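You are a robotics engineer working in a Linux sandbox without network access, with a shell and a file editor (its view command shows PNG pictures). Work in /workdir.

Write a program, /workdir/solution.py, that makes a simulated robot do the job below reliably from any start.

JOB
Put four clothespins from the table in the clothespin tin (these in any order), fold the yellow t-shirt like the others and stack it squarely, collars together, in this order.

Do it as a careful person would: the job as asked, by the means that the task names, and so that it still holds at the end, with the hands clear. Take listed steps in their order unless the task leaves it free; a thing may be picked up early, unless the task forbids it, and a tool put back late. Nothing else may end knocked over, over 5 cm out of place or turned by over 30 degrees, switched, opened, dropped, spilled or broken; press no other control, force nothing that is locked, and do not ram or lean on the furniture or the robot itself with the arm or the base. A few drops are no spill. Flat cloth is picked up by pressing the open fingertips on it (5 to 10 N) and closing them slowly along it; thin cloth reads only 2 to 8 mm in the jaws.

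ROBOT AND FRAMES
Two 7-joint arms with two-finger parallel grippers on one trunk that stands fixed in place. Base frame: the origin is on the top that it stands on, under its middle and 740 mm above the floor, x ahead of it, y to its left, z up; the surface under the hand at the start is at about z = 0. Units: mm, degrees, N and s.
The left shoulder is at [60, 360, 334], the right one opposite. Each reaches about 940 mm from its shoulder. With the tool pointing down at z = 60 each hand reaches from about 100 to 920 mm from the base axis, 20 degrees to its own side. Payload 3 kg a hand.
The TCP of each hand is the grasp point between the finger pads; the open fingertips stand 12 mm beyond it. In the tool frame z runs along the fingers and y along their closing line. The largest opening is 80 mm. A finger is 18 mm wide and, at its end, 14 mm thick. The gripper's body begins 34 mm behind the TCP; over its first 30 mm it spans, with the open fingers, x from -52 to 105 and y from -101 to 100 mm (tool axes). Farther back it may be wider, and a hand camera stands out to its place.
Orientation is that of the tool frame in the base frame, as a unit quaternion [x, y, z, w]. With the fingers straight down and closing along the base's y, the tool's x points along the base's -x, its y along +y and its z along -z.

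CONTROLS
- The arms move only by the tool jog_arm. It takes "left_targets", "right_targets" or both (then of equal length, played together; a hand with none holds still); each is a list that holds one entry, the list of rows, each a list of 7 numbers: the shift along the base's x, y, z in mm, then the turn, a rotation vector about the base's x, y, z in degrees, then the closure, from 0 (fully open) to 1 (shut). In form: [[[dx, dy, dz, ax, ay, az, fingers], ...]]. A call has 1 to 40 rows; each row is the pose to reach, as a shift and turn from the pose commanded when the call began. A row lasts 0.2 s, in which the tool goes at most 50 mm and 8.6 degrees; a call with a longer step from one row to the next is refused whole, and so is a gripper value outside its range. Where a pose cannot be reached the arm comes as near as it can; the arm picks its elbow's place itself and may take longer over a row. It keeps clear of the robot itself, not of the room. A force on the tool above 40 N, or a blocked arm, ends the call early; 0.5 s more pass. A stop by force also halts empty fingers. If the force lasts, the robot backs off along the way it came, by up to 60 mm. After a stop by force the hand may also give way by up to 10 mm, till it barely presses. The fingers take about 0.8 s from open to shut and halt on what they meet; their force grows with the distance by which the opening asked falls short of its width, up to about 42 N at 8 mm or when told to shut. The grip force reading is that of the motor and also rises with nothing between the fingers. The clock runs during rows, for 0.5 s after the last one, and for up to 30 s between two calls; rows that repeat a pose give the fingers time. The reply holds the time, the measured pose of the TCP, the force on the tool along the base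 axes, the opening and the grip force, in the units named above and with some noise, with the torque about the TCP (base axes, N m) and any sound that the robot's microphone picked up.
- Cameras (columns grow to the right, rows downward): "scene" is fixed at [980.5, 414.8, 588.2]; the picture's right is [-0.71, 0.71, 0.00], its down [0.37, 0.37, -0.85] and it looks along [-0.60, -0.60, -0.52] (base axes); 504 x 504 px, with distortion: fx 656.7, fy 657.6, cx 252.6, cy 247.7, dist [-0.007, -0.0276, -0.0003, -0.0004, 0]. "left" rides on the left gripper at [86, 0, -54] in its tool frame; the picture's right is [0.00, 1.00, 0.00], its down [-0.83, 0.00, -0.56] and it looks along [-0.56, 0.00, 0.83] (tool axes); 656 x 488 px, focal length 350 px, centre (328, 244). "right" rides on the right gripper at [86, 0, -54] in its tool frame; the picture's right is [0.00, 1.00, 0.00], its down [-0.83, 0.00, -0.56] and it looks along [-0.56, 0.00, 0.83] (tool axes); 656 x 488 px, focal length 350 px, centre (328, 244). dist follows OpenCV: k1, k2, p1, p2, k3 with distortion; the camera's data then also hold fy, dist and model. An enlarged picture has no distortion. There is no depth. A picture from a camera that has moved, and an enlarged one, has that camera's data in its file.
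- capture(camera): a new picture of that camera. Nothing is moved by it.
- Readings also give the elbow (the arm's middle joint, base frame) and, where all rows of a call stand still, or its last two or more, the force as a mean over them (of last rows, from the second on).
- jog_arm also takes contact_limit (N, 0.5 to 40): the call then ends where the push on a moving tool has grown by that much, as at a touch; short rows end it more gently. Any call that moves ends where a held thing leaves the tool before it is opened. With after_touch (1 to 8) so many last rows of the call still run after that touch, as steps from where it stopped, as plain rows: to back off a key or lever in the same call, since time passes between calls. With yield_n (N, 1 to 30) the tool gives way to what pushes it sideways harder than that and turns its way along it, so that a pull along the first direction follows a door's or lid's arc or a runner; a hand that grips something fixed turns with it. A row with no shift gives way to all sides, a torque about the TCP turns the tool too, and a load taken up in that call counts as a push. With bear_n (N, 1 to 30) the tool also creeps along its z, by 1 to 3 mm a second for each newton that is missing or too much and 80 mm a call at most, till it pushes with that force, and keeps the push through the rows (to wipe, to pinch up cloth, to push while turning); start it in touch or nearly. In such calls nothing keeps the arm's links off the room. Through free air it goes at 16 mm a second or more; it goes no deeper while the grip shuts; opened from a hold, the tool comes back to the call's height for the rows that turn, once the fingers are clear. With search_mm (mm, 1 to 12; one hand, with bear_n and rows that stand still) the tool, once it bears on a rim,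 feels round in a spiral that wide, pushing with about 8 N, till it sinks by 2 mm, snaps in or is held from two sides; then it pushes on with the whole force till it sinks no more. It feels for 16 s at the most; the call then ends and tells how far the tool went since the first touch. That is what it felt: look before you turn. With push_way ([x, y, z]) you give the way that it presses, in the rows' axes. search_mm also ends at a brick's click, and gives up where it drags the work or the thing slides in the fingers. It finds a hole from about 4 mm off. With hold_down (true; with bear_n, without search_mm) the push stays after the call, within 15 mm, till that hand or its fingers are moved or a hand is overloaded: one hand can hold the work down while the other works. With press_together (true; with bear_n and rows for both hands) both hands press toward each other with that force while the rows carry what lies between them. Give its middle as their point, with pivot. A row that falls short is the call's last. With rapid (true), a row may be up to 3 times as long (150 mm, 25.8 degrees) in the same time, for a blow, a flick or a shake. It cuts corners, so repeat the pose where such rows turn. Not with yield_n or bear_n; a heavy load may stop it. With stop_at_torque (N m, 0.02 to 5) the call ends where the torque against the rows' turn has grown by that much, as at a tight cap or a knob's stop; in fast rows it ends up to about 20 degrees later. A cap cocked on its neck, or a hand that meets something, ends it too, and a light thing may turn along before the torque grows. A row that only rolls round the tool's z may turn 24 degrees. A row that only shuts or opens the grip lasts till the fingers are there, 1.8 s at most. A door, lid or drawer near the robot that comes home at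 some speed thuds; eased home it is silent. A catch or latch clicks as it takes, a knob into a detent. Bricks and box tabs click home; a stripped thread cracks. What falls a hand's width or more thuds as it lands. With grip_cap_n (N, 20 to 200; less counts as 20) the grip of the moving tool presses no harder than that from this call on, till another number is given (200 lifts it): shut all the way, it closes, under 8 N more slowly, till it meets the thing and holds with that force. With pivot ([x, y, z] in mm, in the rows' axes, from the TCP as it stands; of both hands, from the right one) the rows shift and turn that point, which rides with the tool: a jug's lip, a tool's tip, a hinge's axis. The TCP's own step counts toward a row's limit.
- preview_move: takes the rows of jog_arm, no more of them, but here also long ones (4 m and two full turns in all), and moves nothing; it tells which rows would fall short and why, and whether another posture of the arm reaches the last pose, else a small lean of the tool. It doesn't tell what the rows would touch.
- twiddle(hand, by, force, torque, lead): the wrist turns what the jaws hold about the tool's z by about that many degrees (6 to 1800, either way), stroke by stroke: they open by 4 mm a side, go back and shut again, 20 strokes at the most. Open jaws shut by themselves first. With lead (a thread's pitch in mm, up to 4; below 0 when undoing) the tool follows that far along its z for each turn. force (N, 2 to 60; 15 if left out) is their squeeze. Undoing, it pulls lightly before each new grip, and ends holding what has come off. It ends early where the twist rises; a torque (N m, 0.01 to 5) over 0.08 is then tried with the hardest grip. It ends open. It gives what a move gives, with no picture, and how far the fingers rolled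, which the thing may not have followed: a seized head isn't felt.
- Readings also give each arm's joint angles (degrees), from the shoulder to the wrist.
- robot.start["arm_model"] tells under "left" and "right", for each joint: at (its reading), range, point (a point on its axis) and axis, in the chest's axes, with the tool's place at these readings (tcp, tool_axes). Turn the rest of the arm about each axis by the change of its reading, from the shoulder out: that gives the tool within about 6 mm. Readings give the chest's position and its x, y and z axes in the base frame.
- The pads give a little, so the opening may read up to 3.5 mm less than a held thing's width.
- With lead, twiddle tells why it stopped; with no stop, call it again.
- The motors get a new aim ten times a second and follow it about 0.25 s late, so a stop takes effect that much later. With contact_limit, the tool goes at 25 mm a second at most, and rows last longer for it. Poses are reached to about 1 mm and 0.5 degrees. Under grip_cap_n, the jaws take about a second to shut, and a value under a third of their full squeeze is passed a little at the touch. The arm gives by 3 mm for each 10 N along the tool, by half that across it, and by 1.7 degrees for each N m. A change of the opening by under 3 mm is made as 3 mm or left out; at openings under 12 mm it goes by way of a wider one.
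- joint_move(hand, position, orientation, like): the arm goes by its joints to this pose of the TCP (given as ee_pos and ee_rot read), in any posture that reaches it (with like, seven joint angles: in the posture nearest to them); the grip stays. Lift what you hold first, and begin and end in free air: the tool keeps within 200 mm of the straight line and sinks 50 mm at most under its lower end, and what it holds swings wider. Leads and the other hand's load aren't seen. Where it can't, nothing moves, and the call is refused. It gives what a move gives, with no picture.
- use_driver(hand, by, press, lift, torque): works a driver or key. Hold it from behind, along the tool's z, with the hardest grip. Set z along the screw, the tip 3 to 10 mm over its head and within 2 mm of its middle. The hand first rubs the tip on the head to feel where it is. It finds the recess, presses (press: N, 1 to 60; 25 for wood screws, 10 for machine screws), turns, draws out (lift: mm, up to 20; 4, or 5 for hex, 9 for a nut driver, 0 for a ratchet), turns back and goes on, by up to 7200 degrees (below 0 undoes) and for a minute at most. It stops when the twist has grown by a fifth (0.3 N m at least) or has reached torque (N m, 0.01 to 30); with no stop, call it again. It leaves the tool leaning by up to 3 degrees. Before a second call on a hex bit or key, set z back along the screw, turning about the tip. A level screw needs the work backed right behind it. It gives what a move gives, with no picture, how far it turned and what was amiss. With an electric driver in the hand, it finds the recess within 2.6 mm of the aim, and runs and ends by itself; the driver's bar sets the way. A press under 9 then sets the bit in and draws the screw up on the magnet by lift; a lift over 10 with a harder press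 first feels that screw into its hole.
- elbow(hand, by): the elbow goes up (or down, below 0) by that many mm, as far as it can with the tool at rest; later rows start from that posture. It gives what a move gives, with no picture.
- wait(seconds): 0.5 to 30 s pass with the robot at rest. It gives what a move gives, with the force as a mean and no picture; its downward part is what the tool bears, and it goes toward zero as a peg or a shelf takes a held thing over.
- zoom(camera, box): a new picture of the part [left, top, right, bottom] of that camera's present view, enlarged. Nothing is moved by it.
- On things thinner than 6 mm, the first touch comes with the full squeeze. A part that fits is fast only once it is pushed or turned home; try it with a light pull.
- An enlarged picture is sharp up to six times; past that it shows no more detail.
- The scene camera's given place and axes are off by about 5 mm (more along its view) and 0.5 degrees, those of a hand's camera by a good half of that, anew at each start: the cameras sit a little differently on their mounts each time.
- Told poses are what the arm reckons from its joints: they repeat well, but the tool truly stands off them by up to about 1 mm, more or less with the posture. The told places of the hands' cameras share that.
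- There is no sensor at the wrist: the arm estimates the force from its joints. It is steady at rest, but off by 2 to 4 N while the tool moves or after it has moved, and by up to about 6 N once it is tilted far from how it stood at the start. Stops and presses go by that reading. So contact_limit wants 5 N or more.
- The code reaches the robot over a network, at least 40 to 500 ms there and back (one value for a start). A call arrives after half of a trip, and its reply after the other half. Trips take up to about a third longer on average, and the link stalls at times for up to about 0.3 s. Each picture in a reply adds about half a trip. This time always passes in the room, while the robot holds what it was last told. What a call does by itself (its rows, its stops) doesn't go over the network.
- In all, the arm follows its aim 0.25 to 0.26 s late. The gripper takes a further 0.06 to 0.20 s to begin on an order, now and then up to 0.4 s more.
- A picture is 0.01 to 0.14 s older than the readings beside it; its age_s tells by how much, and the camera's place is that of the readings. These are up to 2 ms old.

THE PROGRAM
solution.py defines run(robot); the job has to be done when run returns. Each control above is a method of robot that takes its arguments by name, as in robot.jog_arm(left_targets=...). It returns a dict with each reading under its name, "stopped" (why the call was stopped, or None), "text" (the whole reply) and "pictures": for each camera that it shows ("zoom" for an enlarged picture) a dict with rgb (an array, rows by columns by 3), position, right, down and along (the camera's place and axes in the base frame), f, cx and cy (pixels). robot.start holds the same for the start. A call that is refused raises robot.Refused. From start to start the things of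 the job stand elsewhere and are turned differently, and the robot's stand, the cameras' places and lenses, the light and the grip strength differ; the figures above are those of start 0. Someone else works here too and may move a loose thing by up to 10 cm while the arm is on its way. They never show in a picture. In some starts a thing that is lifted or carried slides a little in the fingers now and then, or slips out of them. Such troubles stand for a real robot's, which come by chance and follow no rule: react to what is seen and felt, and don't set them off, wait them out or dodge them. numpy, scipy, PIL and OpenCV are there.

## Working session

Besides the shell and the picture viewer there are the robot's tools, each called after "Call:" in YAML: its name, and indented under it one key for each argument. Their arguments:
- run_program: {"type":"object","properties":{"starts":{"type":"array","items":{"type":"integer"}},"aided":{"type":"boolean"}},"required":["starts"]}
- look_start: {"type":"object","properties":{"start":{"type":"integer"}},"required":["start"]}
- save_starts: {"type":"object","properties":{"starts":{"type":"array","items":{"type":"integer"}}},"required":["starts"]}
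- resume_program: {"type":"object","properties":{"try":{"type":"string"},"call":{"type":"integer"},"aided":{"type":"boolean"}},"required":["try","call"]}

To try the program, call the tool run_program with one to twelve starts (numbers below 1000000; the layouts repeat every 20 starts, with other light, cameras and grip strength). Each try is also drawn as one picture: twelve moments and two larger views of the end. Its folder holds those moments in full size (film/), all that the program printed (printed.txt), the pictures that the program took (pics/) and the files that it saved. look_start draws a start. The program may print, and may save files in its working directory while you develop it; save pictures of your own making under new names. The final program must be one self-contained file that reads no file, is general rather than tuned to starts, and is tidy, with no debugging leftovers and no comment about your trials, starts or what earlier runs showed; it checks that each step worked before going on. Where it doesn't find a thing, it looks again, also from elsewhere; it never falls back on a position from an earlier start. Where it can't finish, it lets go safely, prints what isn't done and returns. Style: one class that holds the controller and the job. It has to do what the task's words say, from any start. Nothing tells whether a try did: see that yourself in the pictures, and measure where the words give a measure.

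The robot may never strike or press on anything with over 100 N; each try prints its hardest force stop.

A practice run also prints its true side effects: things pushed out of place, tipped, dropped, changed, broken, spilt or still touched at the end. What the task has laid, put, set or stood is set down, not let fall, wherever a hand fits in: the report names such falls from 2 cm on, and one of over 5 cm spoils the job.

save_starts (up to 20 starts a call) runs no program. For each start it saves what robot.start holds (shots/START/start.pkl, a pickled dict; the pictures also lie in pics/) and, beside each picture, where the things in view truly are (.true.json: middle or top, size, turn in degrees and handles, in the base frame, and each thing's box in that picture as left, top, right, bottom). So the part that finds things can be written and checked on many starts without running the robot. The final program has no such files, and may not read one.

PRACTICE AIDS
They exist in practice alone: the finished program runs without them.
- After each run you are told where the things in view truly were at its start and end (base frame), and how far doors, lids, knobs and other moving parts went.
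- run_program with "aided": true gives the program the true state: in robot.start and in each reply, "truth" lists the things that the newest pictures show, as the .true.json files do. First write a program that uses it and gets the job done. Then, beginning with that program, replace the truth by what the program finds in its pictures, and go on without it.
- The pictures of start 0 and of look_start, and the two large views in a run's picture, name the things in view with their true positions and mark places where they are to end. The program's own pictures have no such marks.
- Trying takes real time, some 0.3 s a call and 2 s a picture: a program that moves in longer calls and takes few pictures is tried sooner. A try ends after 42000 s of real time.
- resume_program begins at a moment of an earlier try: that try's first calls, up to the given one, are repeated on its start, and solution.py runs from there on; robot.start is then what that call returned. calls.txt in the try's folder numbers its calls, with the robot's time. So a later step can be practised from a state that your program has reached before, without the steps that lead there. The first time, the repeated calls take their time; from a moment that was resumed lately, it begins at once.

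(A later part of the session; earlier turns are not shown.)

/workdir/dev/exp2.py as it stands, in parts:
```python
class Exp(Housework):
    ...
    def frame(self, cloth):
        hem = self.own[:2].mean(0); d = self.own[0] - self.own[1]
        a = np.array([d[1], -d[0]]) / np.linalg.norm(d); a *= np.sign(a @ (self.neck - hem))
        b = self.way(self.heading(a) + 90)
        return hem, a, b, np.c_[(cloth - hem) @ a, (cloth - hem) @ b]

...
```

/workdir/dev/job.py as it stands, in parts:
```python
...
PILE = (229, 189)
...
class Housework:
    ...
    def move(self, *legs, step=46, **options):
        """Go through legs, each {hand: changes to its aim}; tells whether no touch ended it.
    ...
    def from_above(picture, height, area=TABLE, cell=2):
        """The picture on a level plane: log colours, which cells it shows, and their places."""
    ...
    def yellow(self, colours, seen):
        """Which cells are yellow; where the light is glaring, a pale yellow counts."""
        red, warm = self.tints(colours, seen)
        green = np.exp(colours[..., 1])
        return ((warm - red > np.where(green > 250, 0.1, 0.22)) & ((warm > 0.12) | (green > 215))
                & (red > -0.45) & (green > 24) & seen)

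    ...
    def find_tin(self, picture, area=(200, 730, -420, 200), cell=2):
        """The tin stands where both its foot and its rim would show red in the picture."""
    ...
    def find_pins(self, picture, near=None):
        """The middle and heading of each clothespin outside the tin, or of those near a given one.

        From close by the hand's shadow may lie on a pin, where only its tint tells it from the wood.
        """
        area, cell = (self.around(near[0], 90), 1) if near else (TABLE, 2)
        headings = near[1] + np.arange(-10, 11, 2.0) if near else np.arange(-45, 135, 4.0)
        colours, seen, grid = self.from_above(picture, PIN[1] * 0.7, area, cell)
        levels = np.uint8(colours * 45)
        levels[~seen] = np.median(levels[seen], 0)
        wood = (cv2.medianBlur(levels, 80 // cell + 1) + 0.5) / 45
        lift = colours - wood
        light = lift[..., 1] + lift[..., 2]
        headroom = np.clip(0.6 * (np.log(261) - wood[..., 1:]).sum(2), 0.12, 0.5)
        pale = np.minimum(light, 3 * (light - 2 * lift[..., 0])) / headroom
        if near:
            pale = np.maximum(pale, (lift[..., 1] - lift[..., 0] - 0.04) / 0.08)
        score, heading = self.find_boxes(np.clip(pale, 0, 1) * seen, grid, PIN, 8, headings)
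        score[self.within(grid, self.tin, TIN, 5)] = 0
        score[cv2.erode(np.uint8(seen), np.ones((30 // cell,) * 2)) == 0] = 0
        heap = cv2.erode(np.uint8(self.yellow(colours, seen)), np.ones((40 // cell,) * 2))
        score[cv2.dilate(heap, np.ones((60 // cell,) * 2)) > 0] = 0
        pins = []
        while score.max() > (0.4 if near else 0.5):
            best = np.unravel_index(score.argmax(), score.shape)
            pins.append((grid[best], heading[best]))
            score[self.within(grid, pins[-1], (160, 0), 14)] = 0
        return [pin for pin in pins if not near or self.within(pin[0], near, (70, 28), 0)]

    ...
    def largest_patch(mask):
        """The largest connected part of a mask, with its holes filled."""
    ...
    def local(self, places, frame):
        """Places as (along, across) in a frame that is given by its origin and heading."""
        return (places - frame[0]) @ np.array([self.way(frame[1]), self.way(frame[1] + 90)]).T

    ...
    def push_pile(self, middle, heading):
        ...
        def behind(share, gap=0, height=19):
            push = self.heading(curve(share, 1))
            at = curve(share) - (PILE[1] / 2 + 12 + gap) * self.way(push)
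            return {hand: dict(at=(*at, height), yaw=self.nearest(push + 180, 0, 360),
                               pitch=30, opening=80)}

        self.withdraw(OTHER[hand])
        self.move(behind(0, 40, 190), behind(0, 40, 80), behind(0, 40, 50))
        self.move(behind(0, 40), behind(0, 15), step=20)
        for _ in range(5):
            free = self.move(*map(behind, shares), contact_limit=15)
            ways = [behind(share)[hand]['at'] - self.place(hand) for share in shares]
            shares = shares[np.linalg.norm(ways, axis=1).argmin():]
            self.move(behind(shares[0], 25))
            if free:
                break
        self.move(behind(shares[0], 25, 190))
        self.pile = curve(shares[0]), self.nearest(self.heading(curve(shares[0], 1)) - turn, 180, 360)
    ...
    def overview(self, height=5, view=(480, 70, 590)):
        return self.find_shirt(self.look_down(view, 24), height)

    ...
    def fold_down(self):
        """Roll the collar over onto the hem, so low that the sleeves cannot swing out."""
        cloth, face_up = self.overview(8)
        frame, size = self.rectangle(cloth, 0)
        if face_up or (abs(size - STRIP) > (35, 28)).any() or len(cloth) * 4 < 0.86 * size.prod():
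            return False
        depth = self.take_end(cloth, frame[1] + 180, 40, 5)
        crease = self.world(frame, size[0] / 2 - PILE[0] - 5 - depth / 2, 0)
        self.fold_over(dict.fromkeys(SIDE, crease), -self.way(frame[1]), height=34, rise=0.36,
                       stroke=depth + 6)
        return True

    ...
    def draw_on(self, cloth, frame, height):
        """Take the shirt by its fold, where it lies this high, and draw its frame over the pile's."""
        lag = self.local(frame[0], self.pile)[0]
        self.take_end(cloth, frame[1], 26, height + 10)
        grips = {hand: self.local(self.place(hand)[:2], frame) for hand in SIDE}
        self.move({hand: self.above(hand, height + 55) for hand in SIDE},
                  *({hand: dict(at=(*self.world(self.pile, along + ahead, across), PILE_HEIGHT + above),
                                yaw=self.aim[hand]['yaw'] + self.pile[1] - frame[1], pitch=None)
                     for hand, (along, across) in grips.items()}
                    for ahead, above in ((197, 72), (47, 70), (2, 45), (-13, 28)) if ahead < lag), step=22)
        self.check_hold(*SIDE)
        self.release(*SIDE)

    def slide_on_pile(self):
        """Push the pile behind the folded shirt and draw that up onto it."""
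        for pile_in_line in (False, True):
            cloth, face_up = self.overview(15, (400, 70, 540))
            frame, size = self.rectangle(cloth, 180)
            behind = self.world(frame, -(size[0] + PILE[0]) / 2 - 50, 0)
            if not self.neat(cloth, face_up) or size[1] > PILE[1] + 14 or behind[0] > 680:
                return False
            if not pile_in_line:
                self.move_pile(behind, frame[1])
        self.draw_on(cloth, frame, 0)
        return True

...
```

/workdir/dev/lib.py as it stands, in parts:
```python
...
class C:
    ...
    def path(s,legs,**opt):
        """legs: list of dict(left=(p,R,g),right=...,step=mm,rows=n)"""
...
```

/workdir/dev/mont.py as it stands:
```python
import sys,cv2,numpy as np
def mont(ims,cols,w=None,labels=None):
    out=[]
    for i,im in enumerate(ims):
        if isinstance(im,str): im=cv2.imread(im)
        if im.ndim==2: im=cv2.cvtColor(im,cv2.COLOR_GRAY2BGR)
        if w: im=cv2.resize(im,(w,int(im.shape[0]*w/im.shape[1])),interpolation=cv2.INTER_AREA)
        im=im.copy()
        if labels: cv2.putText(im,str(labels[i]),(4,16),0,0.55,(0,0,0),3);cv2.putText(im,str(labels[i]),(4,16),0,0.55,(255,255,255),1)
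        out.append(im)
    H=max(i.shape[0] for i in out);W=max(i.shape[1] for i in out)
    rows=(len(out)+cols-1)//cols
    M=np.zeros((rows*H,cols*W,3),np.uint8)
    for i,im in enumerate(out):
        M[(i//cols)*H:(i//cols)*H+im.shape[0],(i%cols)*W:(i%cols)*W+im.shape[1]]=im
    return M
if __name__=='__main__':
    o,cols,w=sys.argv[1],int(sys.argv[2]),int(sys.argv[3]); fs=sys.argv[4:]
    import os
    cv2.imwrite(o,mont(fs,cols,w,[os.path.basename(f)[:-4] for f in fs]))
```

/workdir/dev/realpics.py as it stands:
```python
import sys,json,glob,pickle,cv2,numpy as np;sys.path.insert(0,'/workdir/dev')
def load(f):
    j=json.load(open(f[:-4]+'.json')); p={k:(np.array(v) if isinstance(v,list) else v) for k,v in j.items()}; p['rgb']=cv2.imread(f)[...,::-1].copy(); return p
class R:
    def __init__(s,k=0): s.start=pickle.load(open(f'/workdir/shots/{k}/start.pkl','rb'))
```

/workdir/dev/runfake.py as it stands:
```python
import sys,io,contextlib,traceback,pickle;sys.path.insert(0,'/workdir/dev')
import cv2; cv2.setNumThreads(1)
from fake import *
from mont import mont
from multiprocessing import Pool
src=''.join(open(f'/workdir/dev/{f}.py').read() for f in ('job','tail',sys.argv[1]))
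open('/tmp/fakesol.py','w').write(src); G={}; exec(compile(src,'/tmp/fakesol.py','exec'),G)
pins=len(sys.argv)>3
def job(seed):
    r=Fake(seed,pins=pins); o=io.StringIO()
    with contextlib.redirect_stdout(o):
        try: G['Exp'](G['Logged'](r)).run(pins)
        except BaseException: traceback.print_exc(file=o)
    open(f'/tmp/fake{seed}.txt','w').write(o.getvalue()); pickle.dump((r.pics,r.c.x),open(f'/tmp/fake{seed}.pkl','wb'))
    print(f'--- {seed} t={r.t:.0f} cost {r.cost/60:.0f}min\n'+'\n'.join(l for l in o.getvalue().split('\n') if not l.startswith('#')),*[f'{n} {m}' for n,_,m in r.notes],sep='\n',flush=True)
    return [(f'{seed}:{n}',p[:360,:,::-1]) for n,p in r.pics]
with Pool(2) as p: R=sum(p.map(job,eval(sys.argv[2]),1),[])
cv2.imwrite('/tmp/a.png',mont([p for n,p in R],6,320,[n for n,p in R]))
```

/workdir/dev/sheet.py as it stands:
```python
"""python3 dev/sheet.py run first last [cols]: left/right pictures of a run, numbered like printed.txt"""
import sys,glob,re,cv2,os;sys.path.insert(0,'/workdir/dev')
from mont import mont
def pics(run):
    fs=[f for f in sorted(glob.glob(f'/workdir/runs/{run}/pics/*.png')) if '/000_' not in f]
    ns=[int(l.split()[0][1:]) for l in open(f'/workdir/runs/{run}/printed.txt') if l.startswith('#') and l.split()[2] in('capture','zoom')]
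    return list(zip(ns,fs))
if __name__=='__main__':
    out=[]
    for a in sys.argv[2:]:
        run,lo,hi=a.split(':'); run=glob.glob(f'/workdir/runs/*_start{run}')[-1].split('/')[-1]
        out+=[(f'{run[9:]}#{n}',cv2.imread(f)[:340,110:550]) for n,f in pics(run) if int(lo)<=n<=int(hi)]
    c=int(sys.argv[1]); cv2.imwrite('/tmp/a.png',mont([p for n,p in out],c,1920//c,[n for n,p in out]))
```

Call:
resume_program:
  try: "017_start146"
  call: 144

```text
start 146: the program ran to its end; ended at 424 s after 10 calls; force stops 0; side effects: tee pile was pushed out of place; pin tin was pushed out of place; picture: runs/019_start146/film.png
truly, at the start (base frame, mm): clothespin middle [644.0, -181.0, 8.0], turned 5.0 degrees; pin tin top [385.0, -235.0, 4.0], turned 122.0 degrees; clothespin middle [505.0, -170.0, 8.0], turned 85.0 degrees; clothespin middle [559.0, -60.0, 8.0], turned -15.0 degrees; clothespin middle [663.0, -228.0, 8.0], turned -5.0 degrees; yellow t-shirt middle [501.0, 173.0, 34.0], its own corners (two of the hem, then the upper outer ends) [[433.0, 173.0, 2.0], [489.0, 173.0, 1.0], [530.0, 79.0, 1.0], [442.0, 255.0, 5.0]], the middle of its top edge [592.0, 168.0, 2.0], 21% lying open; clothespin tin middle [385.0, -235.0, 25.0], turned 122.0 degrees
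truly, at the end (base frame, mm): clothespin middle [375.0, -354.0, 12.0], turned -1.0 degrees; pin tin top [363.0, -345.0, 4.0], turned 0.0 degrees; clothespin middle [363.0, -336.0, 12.0], turned 0.0 degrees; clothespin middle [345.0, -357.0, 28.0], turned 2.0 degrees; clothespin middle [361.0, -337.0, 28.0], turned 0.0 degrees; yellow t-shirt middle [562.0, -1.0, 55.0], its own corners (two of the hem, then the upper outer ends) [[477.0, -37.0, 56.0], [480.0, 27.0, 51.0], [516.0, -2.0, 56.0], [504.0, -15.0, 69.0]], the middle of its top edge [460.0, -11.0, 43.0], 28% lying open; clothespin tin middle [363.0, -345.0, 25.0], turned 0.0 degrees; folded blue t-shirt middle [555.0, -1.0, 31.0], turned 91.0 degrees; folded green t-shirt middle [542.0, -7.0, 10.0], turned 91.0 degrees
#1 run capture real1 
SHIRT up True rect [274.  -8.] 180 [216. 188.] 0.95 neat True
#2 pinch jog_arm real8 t=405.5 20r  L[369.  67.  29.] w34.3 F[-0.  0.  1.] j[ 28.  22.  11. 148. -20.  12. -32.] R[367. -79.  30.] w33.9 F[-0. -0.  1.] j[ 18.  22.  18. 149. -32.  12. -23.]  
#3 pinch jog_arm real35 t=408.7 11r {'bear_n': 8} L[356.  67.  21.] w7.4 F[ 2. -0.  7.] j[ 31.  22.   9. 149. -22.   9. -30.] R[354. -78.  21.] w7.4 F[ 3. -1.  6.] j[ 22.  23.  14. 150. -35.  10. -19.]  
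#4 run jog_arm real66 t=414.1 22r  L[649.  75.  69.] w5.1 F[-1.  0.  3.] j[ 14.  40.  12. 102. -13.  39. -56.] R[649. -71.  68.] w6.6 F[-1. -2.  0.] j[  6.  42.  22. 101. -22.  41. -51.]  
#5 run capture real6 
#6 release jog_arm real32 t=417.0 4r  L[650.  75. 154.] w33.9 F[-0.  0.  0.] j[ 13.  31.  15. 103. -10.  47. -58.] R[650. -71. 155.] w33.9 F[ 1. -1. -1.] j[  4.  33.  25. 102. -18.  48. -53.]  
#7 withdraw jog_arm real6 t=419.9 9r  L[480. 380. 270.] w33.9 F[-1. -2.  0.] j[ -6. -17.   3. 147.   1.  50. -63.] R[ 480. -380.  270.] w33.9 F[ 1. -0.  1.] j[-17. -18.  14. 147.   6.  50. -67.]  
#8 look_down jog_arm real2 t=422.6 8r  L[584.  70. 404.] w33.9 F[-2.  1. -2.] j[ 9. 18. 21. 83.  1. 94. 30.]  
#9 look_down capture real1 
SHIRT up True rect [555.  -3.] 182 [210. 198.] 0.93 neat True
near [-9.  6.] far [10. -3.]
#10 run capture real1
```

```bash
cd /workdir; grep -E '^(#([1-9]|1[0-9]|20) |PIN)' runs/017_start143/printed.txt | cut -c1-200; grep -E '^(#(2[3-9]|3[0-6]) |PIN)' runs/017_start154/printed.txt | cut -c1-260;  rm -f /tmp/a.png; python3 - <<'E'
import sys,cv2;sys.path.insert(0,'/workdir/dev')
from sheet import pics
from mont import mont
o=[(f'143#{n}',cv2.imread(f)) for n,f in pics('017_start143') if n<20]+[(f'154#{n}',cv2.imread(f)) for n,f in pics('017_start154') if n<3 or 24<n<36]
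cv2.imwrite('/tmp/a.png',mont([p for n,p in o],3,640,[n for n,p in o]))
E
```

```text
#1 survey_pins jog_arm real2 t=2.5 8r  L[479. 381. 270.] w80.0 F[ 0. -2.  1.] j[  7. -18. -10. 147.  -4.  50. -60.] R[ 566. -149.  416.] w80.0 F[-1. -3. -0.] j[  8.  14.  14.  87.   6. 102.  22.]  
#2 survey_pins capture real1 
#3 take_pin jog_arm real3 t=7.5 14r  R[ 514. -203.  104.] w27.9 F[-0.  1.  0.] j[ -1.  14.  19. 141. -11.  26. -80.]  
#4 take_pin capture real1 
#5 take_pin jog_arm real1 t=9.3 1r  R[ 512. -197.   71.] w27.9 F[-1.  0. -0.] j[  1.  20.  16. 140. -15.  22. -78.]  
#6 take_pin jog_arm real1 t=10.3 1r  R[ 511. -197.   34.] w27.9 F[-0. -0. -0.] j[  4.  26.  13. 139. -19.  18. -75.]  
#7 take_pin jog_arm real1 t=11.8 1r {'contact_limit': 12} R[ 513. -197.   18.] w27.9 F[-2. -0. -0.] j[  5.  28.  12. 138. -21.  16. -74.]  
#8 take_pin jog_arm real1 t=13.3 1r {'grip_cap_n': 200} R[ 513. -197.   18.] w15.3 F[-3. -1. -0.] j[  5.  28.  12. 138. -21.  16. -74.]  
PIN 8 [ 514. -202.] 107 0.0 True
#9 hover_at_tin jog_arm real3 t=15.9 8r  R[ 383. -220.  125.] w15.3 F[-0.  1. -3.] j[  3.  -7.  22. 165.   8.  22. -50.]  
#10 hover_at_tin capture real1 
#11 hover_at_tin jog_arm real2 t=18.0 2r  R[ 388. -206.   76.] w15.3 F[-2.  0.  0.] j[  1.   6.  22. 162. -10.  12. -35.]  
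#12 put_pin jog_arm real3 t=20.5 1r {'contact_limit': 12} R[ 387. -208.   35.] w15.3 F[-1.  1.  0.] j[ 11.  15.   8. 160. -25.   6. -23.]  
#13 put_pin jog_arm real2 t=22.3 3r  R[ 388. -207.  100.] w22.3 F[-1.  0. -3.] j[ -2.  -0.  27. 163.   0.  17. -42.]  
#14 take_pin jog_arm real10 t=26.1 14r  R[526. 244. 105.] w28.3 F[-1.  2. -1.] j[ 47.  55.   8.  67.  -8.  58. 101.]  
#15 take_pin capture real3 
PIN 15 [526. 244.] -45 0.0 False
#16 survey_pins jog_arm real5 t=29.7 11r  L[480. 380. 271.] w80.0 F[-1.  0.  0.] j[  7. -18. -10. 147.  -4.  50. -60.] R[ 567. -151.  416.] w28.3 F[-2. -0. -0.] j[  8.  14.  12.  86.   6. 103.  22.]  
#17 survey_pins capture real1 
#18 take_pin jog_arm real2 t=33.3 8r  R[ 645. -246.  105.] w28.3 F[-1. -0. -1.] j[  6.  28.   5. 117.  -4.  36.  22.]  
#19 take_pin capture real1 
#20 take_pin jog_arm real1 t=34.9 1r  R[ 654. -244.   70.] w28.3 F[-0. -0. -1.] j[  5.  33.   6. 115.  -7.  32.  23.]  
PIN 23 [ 646. -246.] -9 7.0 True
PIN 34 [ 650. -152.] 11 0.0 True
PIN 45 [ 636. -200.] 7 0.0 True
PIN 8 [648. -56.] 31 0.0 True
PIN 18 [ 538. -138.] 83 0.0 True
#23 put_pin jog_arm real1 t=29.8 3r  R[ 418. -197.  100.] w21.6 F[ 2.  1. -0.] j[ -7.   5.  30. 157.  -8.  19. -41.]  
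#24 take_pin jog_arm real2 t=32.7 11r  R[ 637. -180.  105.] w27.6 F[2. 1. 1.] j[  8.  29.   9. 115.  -8.  36.  36.]  
#25 take_pin capture real1 
#26 take_pin jog_arm real1 t=33.8 1r  R[ 638. -181.   70.] w27.6 F[ 2. -2.  2.] j[  8.  33.   9. 114.  -8.  33.  35.]  
#27 take_pin jog_arm real1 t=34.5 1r  R[ 639. -180.   35.] w27.6 F[ 2.  0. -0.] j[ 10.  38.   7. 113. -10.  29.  37.]  
#28 take_pin jog_arm real1 t=35.8 1r {'contact_limit': 12} R[ 639. -181.   17.] w27.6 F[2. 0. 0.] j[ 10.  40.   7. 112. -10.  28.  37.]  
#29 take_pin jog_arm real1 t=36.9 1r {'grip_cap_n': 200} R[ 639. -181.   17.] w0.0 F[2. 1. 0.] j[ 10.  40.   7. 112. -10.  28.  37.]  
#30 take_pin jog_arm real1 t=38.5 3r  R[ 638. -181.   90.] w27.9 F[1. 2. 0.] j[  8.  31.   9. 115.  -7.  35.  35.]  
PIN 30 [ 636. -180.] -13 0.0 False
#31 survey_pins jog_arm real1 t=40.7 8r  L[480. 380. 270.] w80.0 F[ 2. -0. -0.] j[  7. -18.  -9. 147.  -3.  50. -60.] R[ 567. -150.  415.] w27.9 F[0. 1. 1.] j[  6.  14.  16.  87.   5. 102.  22.]  
#32 survey_pins capture real1 
#33 take_pin jog_arm real2 t=43.5 7r  R[ 640. -130.  106.] w27.9 F[-1. -0.  2.] j[ 11.  32.  11. 110.  -9.  40.  44.]  
#34 take_pin capture real1 
#35 take_pin jog_arm real1 t=44.4 1r  R[ 639. -130.   70.] w27.9 F[ 0. -1.  2.] j[ 12.  35.  10. 110. -10.  35.  45.]  
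#36 take_pin jog_arm real1 t=45.2 1r  R[ 639. -129.   34.] w27.9 F[1. 2. 3.] j[ 13.  40.   9. 109. -10.  32.  46.]  
PIN 38 [ 640. -130.] -17 0.0 True
PIN 49 [ 630. -244.] -13 0.0 True
```

View /tmp/a.png

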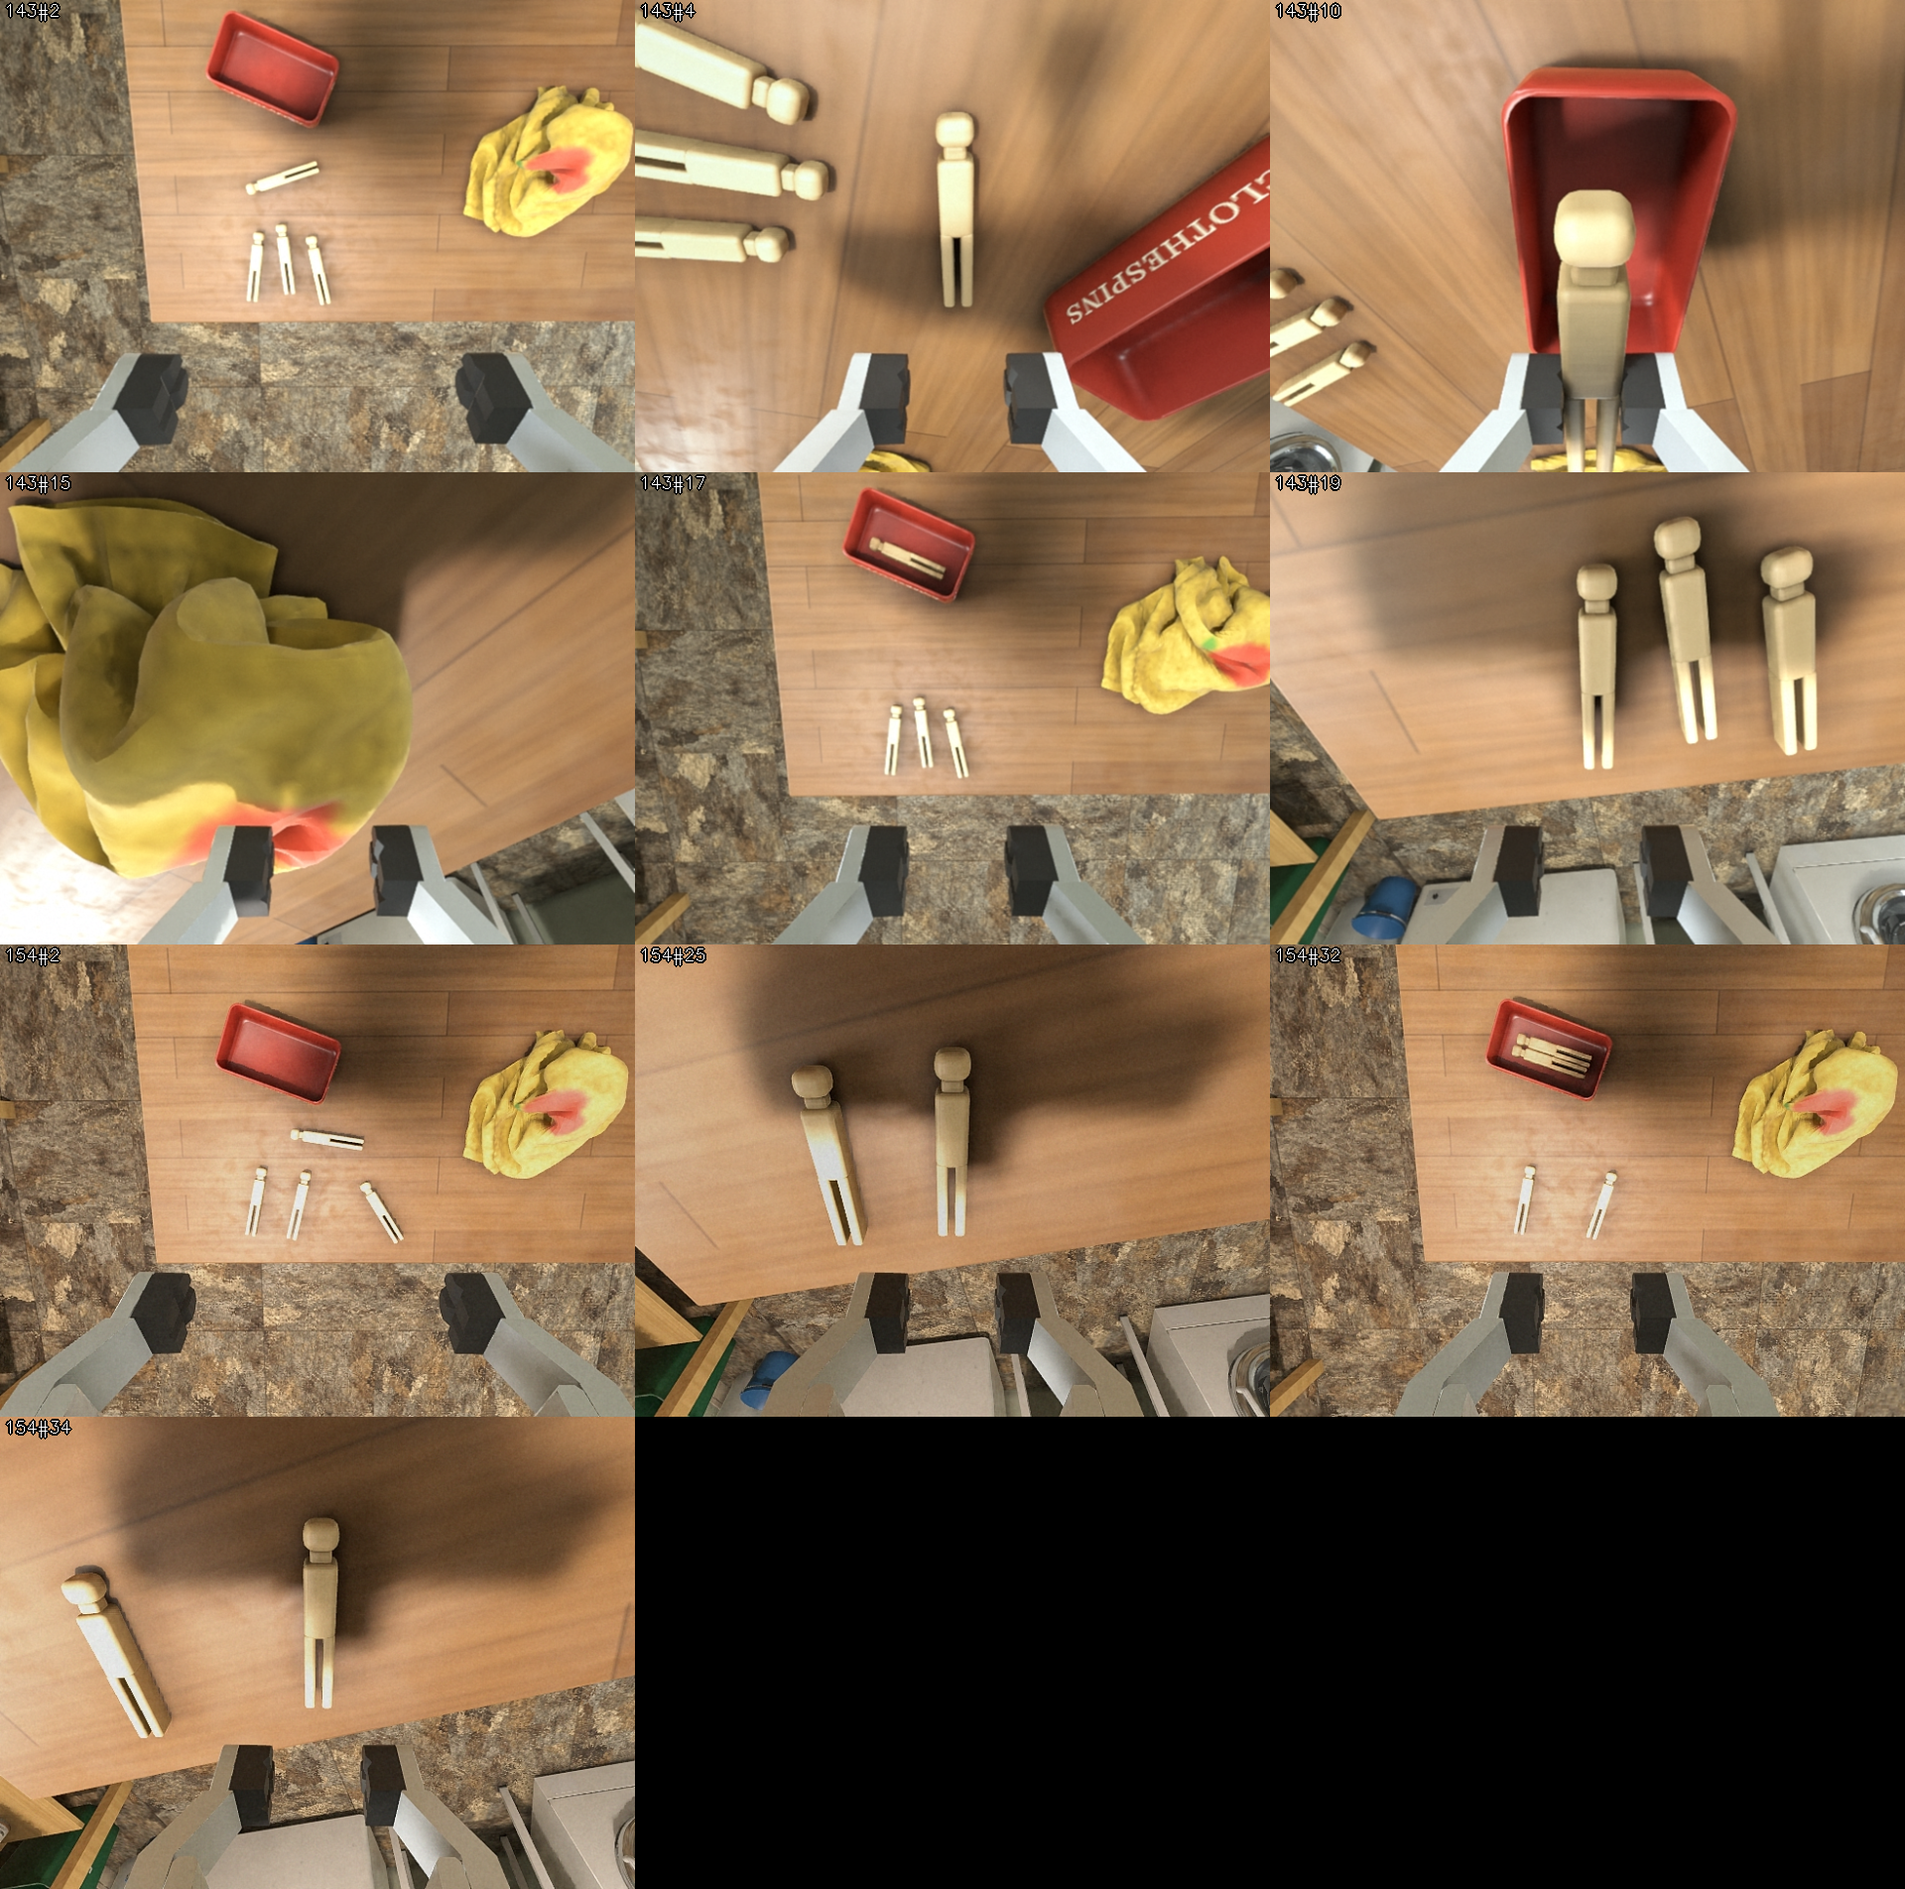

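```bash
cd /workdir; cat > /tmp/y1.py <<'E'
import sys,re,glob,cv2,numpy as np;sys.path.insert(0,'/workdir/dev')
from sheet import pics
from realpics import load
from mont import mont
G={};exec(open('/workdir/dev/job.py').read(),G);H=G['Housework']
h=H.__new__(H); h.tin=None
ims=[];lab=[]
for run in sorted(glob.glob('/workdir/runs/017_*')):
    n,f=pics(run.split('/')[-1])[0]; p=load(f); h.tin=None; h.tin=h.find_tin(p)
    colours,seen,grid=h.from_above(p,11,(250,724,-404,400),2)
    y=h.yellow(colours,seen); thick=cv2.erode(np.uint8(y),np.ones((20,20)))
    im=np.uint8(np.clip(np.exp(colours)-6,0,255))[...,::-1].copy(); im[y]=im[y]*0.6+(100,0,0); im[thick>0]=(0,0,255)
    pins=h.find_pins(p); print(run[-3:],[a[0].tolist() for a in pins])
    for a in pins: cv2.circle(im,(int((a[0][1]+404)/2),int((a[0][0]-250)/2)),4,(0,255,0),-1)
    ims.append(im); lab.append(run[-3:])
cv2.imwrite('/tmp/a.png',mont(ims,3,640,lab))
E
export OMP_NUM_THREADS=1; rm -f /tmp/a.png; python3 /tmp/y1.py; ls runs/*/pics 2>/dev/null | grep -c png; ls -d runs/*/pics; ls shots | head -30
```

```text
142 [[612.0, -94.0], [524.0, -186.0], [644.0, -174.0], [662.0, -244.0]]
143 [[652.0, -150.0], [514.0, -202.0], [634.0, -200.0], [646.0, -244.0], [524.0, 248.0]]
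145 [[656.0, -124.0], [662.0, -168.0], [652.0, -226.0], [510.0, -146.0]]
146 [[558.0, -62.0], [504.0, -172.0], [662.0, -230.0], [644.0, -182.0]]
147 [[574.0, -54.0], [652.0, -158.0], [540.0, -202.0], [628.0, -214.0]]
154 [[648.0, -56.0], [538.0, -138.0], [636.0, -180.0], [630.0, -244.0]]
267
runs/017_start142/pics
runs/017_start143/pics
runs/017_start145/pics
runs/017_start146/pics
runs/017_start147/pics
runs/017_start154/pics
runs/018_start146/pics
runs/019_start146/pics
0
1
10
11
12
13
14
15
16
17
18
19
2
3
4
5
6
7
8
9
```

View /tmp/a.png

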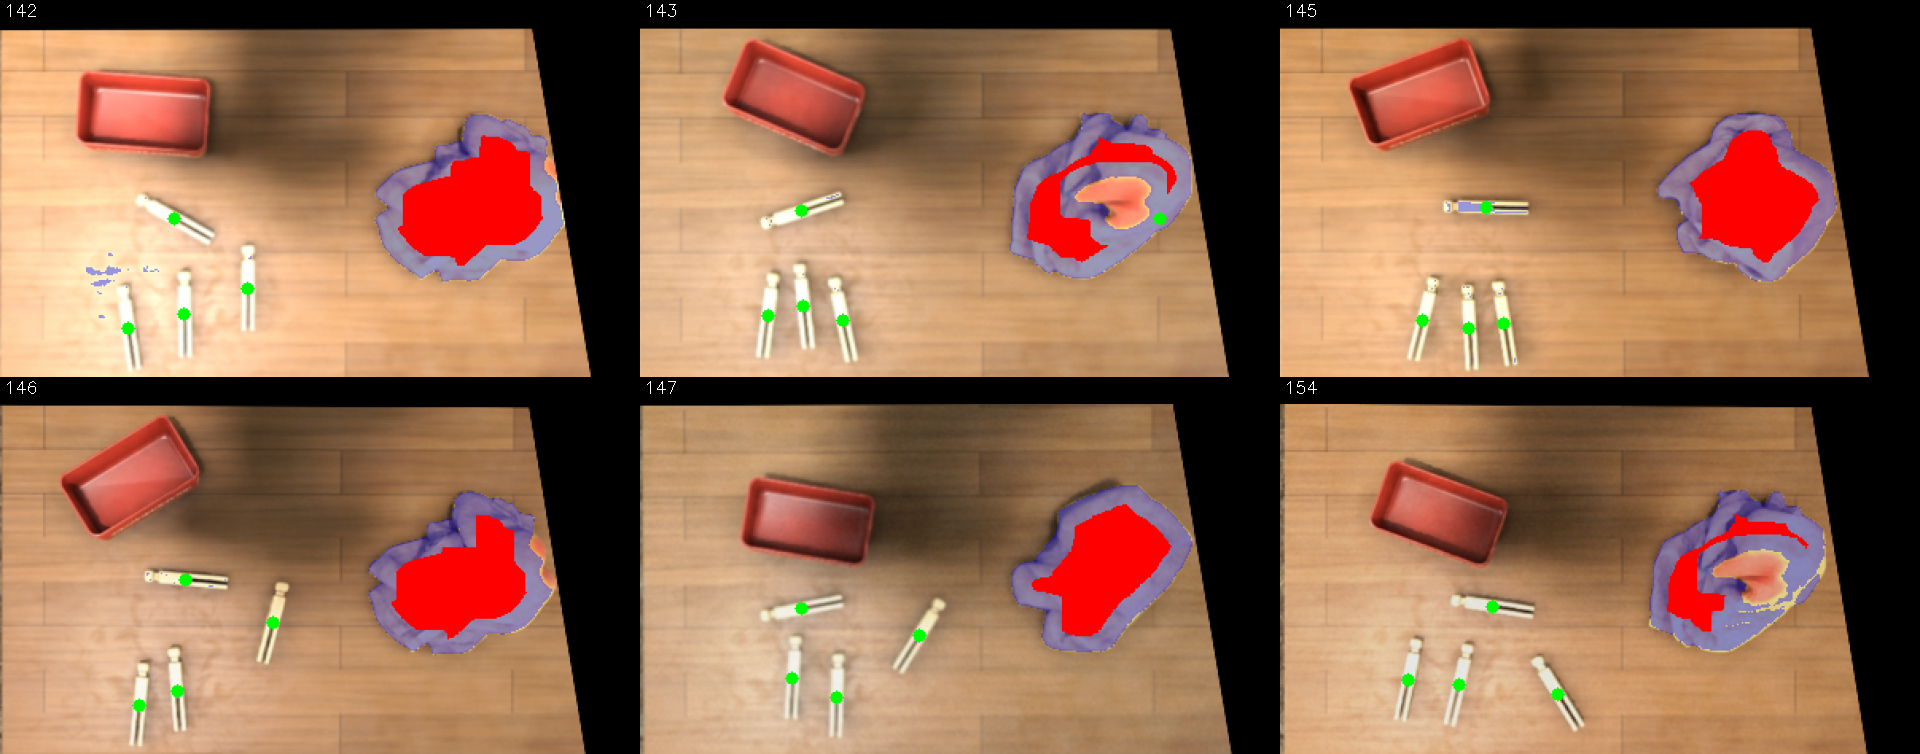

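```bash
cd /workdir; python3 - <<'E'
s=open('dev/job.py').read()
def rep(a,b):
    global s
    assert s.count(a)==1,(s.count(a),a)
    s=s.replace(a,b)
rep("""        heap = cv2.erode(np.uint8(self.yellow(colours, seen)), np.ones((40 // cell,) * 2))
""","""        heap = np.uint8(self.largest_patch(self.yellow(colours, seen)))
        heap = cv2.erode(heap, np.ones((40 // cell,) * 2))
""")
rep("size[0] / 2 - PILE[0] - 5 - depth / 2","size[0] / 2 - PILE[0] - 9 - depth / 2")
rep("""        self.move(behind(0, 40), behind(0, 15), step=20)
""","""        if not self.move(behind(0, 40), behind(0, 15), contact_limit=15):
            raise RuntimeError('something lies in the way beside the pile')
""")
rep('''        """Take the shirt by its fold, where it lies this high, and draw its frame over the pile's."""
''','''        """Take the shirt by its fold, where it lies this high, and lay its frame over the pile's.

        It goes nearly hanging, since a shirt that slides over the pile drags the top one along.
        """
''')
rep("""                    for ahead, above in ((197, 72), (47, 70), (2, 45), (-13, 28)) if ahead < lag), step=22)
""","""                    for ahead, above in path if ahead < lag), step=22)
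""")
rep("""        lag = self.local(frame[0], self.pile)[0]
""","""        path = (215, 100), (160, 135), (95, 135), (50, 100), (8, 55), (-13, 28)
        lag = self.local(frame[0], self.pile)[0]
""")
rep("self.overview(15, (400, 70, 540))","self.overview(15, (380, 70, 540))")
open('dev/job.py','w').write(s)
E
export OMP_NUM_THREADS=1; python3 /tmp/y1.py; timeout 400 python3 dev/runfake.py exp10 "[2,4]" | grep -v '^SHIRT'; grep -E 'push_pile.*contact_limit' runs/017_start14[2357]/printed.txt runs/017_start154/printed.txt | cut -c1-190 | head -50
```

```text
142 [[612.0, -94.0], [524.0, -186.0], [644.0, -174.0], [662.0, -244.0]]
143 [[652.0, -150.0], [514.0, -202.0], [634.0, -200.0], [646.0, -244.0]]
145 [[656.0, -124.0], [662.0, -168.0], [652.0, -226.0], [510.0, -146.0]]
146 [[558.0, -62.0], [504.0, -172.0], [662.0, -230.0], [644.0, -182.0]]
147 [[574.0, -54.0], [652.0, -158.0], [540.0, -202.0], [628.0, -214.0]]
154 [[648.0, -56.0], [538.0, -138.0], [636.0, -180.0], [630.0, -244.0]]
--- 2 t=129 cost 17min
NEAT True
PILE 5 [525. 510.] 171
PILE 12 [583.  11.] 182
NEAT True
DRAW 15 [309.   4.] 182 0 pile [583.  11.]
NEAT True
STACK True (array([10., -3.]), np.float64(-1.1777206659317017))
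PILE 24 [584.  12.] 181
PILE 33 [546. 241.] 192
PILE 40 [528. 509.] 172
END 128.9

--- 4 t=145 cost 19min
NEAT True
PILE 5 [550. 543.] 164
PILE 12 [580. -46.] 173
NEAT True
DRAW 15 [310. -11.] 173 0 pile [580. -46.]
NEAT True
STACK True (array([7., 3.]), np.float64(-4.4620208740234375))
PILE 24 [581. -46.] 172
PILE 33 [558. 230.] 190
PILE 40 [555. 542.] 165
END 144.5

runs/017_start142/printed.txt:#139 push_pile jog_arm real34 t=344.1 22r {'contact_limit': 15} L[544. 152.  19.] w79.6 F[ 0.  1. -1.] j[ -0.  34.  22. 129.  68.  16.  49.]  
runs/017_start142/printed.txt:#160 push_pile jog_arm real69 t=398.5 10r {'contact_limit': 15} R[550. 126.  19.] w79.9 F[-2.  1. -1.] j[ 40.  48.   7. 101.  59.  17.  84.]  
runs/017_start142/printed.txt:#168 push_pile jog_arm real102 t=423.8 12r {'contact_limit': 15} L[583. 346.  18.] w79.6 F[ 0. -2. -1.] j[  3.  35.   4. 119. -44.  47. -33.]  
runs/017_start143/printed.txt:#139 push_pile jog_arm real26 t=341.4 31r {'contact_limit': 15} L[580. 397.  20.] w79.8 F[ 0. -0. -1.] j[-31.  35.  21. 126.  37.  30.  48.] stopped in row 16 (
runs/017_start143/printed.txt:#141 push_pile jog_arm real29 t=356.9 17r {'contact_limit': 15} L[604.  88.  19.] w79.8 F[-0.  2. -1.] j[ -1.  43.  25. 115.  36.  21.  70.]  
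runs/017_start143/printed.txt:#162 push_pile jog_arm real22 t=406.8 14r {'contact_limit': 15} R[621. -84.  20.] w80.0 F[ 1.  0. -2.] j[ 19.  41.   5. 110.  58.  29.  60.] stopped in row 4 (r
runs/017_start143/printed.txt:#164 push_pile jog_arm real47 t=414.6 12r {'contact_limit': 15} R[626.  31.  20.] w80.0 F[-2. -1. -1.] j[28. 48.  5. 97. 50. 31. 72.] stopped in row 8 (right ha
runs/017_start143/printed.txt:#166 push_pile jog_arm real36 t=420.9 6r {'contact_limit': 15} R[620. 114.  20.] w80.0 F[-0.  2.  1.] j[34. 54.  4. 86. 46. 32. 81.] stopped in row 6 (right han
runs/017_start143/printed.txt:#168 push_pile jog_arm real16 t=424.6 2r {'contact_limit': 15} R[617. 135.  19.] w80.0 F[ 1.  0. -2.] j[36. 56.  4. 84. 45. 32. 84.]  
runs/017_start143/printed.txt:#176 push_pile jog_arm real31 t=444.3 18r {'contact_limit': 15} L[614. 183.  23.] w80.0 F[2. 0. 2.] j[ 14.  43.  11. 103. -41.  58. -31.] stopped in row 4 (left
runs/017_start143/printed.txt:#178 push_pile jog_arm real29 t=450.4 16r {'contact_limit': 15} L[609. 243.  20.] w80.0 F[2. 1. 2.] j[ 10.  40.   9. 110. -43.  53. -32.] stopped in row 5 (left
runs/017_start143/printed.txt:#180 push_pile jog_arm real73 t=462.8 13r {'contact_limit': 15} L[573. 469.  19.] w80.0 F[ 2. -2.  2.] j[ -4.  32.  -4. 126. -62.  31. -44.]  
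runs/017_start145/printed.txt:#127 push_pile jog_arm real9 t=324.8 23r {'contact_limit': 15} L[504. 504.  20.] w79.8 F[-2.  0. -3.] j[-17.  28.  -7. 133.  58.  40.  29.] stopped in row 7 (le
runs/017_start145/printed.txt:#129 push_pile jog_arm real30 t=341.9 18r {'contact_limit': 15} L[553. 165.  19.] w79.8 F[-2.  2. -2.] j[  7.  33.  14. 128.  76.  19.  46.]  
runs/017_start145/printed.txt:#149 push_pile jog_arm real39 t=392.2 10r {'contact_limit': 15} R[576.  34.  20.] w80.2 F[ 1.  1. -1.] j[ 18.  45.  19. 108.  42.  21.  75.] stopped in row 6 (r
runs/017_start145/printed.txt:#151 push_pile jog_arm real36 t=399.3 6r {'contact_limit': 15} R[565. 134.  18.] w80.2 F[-0. -0.  1.] j[30. 51. 15. 97. 39. 21. 88.]  
runs/017_start145/printed.txt:#159 push_pile jog_arm real19 t=419.4 15r {'contact_limit': 15} L[568. 163.  19.] w79.8 F[-0. -1.  2.] j[  5.  42.  24. 110. -50.  60. -23.] stopped in row 3 (l
runs/017_start145/printed.txt:#161 push_pile jog_arm real30 t=425.1 13r {'contact_limit': 15} L[573. 225.  20.] w79.8 F[-1. -1.  1.] j[  0.  40.  22. 114. -48.  58. -22.] stopped in row 5 (l
runs/017_start145/printed.txt:#163 push_pile jog_arm real27 t=430.2 10r {'contact_limit': 15} L[572. 270.  21.] w79.8 F[-1. -1.  0.] j[ -2.  38.  19. 116. -47.  56. -23.] stopped in row 4 (l
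runs/017_start145/printed.txt:#165 push_pile jog_arm real59 t=438.7 8r {'contact_limit': 15} L[547. 398.  19.] w79.8 F[ 0. -3. -1.] j[-12.  34.  13. 123. -45.  50. -23.]  
runs/017_start147/printed.txt:#143 push_pile jog_arm real43 t=361.4 30r {'contact_limit': 15} L[564. 132.  19.] w79.4 F[ 1.  1. -2.] j[  2.  36.  21. 125.  60.  17.  57.]  
runs/017_start147/printed.txt:#164 push_pile jog_arm real59 t=414.6 12r {'contact_limit': 15} R[592. 104.  20.] w77.5 F[-0. -2. -1.] j[33. 50.  7. 95. 48. 27. 80.] stopped in row 11 (right h
runs/017_start147/printed.txt:#166 push_pile jog_arm real11 t=418.7 3r {'contact_limit': 15} R[589. 139.  19.] w77.5 F[-0. -3.  2.] j[36. 53.  7. 90. 46. 27. 84.]  
runs/017_start147/printed.txt:#174 push_pile jog_arm real19 t=439.1 19r {'contact_limit': 15} L[585. 192.  20.] w79.8 F[-0.  2.  2.] j[ 14.  40.  10. 110. -42.  54. -30.] stopped in row 5 (l
runs/017_start147/printed.txt:#176 push_pile jog_arm real85 t=453.3 16r {'contact_limit': 15} L[553. 487.  21.] w79.4 F[-1. -3.  8.] j[ -5.  32.  -4. 127. -52.  36. -39.]  
runs/017_start154/printed.txt:#135 push_pile jog_arm real15 t=282.1 28r {'contact_limit': 15} L[489. 431.  20.] w80.0 F[ 2. -0.  0.] j[-53.  30.  36. 143.  40.  20.  44.] stopped in row 12 (
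runs/017_start154/printed.txt:#137 push_pile jog_arm real29 t=297.9 18r {'contact_limit': 15} L[583. 105.  18.] w80.0 F[ 1.  2. -1.] j[ -7.  42.  30. 122.  37.  14.  72.]  
runs/017_start154/printed.txt:#158 push_pile jog_arm real123 t=352.0 13r {'contact_limit': 15} R[567. 138.  19.] w78.0 F[-1. -1.  3.] j[42. 52. -1. 91. 52. 35. 72.]  
runs/017_start154/printed.txt:#166 push_pile jog_arm real83 t=374.1 15r {'contact_limit': 15} L[516. 314.  20.] w79.7 F[-1. -2. -0.] j[  4.  29.   8. 132. -52.  43. -26.] stopped in row 11 (
runs/017_start154/printed.txt:#168 push_pile jog_arm real41 t=380.5 6r {'contact_limit': 15} L[484. 409.  19.] w79.7 F[-1. -4. -0.] j[ -1.  24.  -2. 142. -77.  30. -28.]  
```

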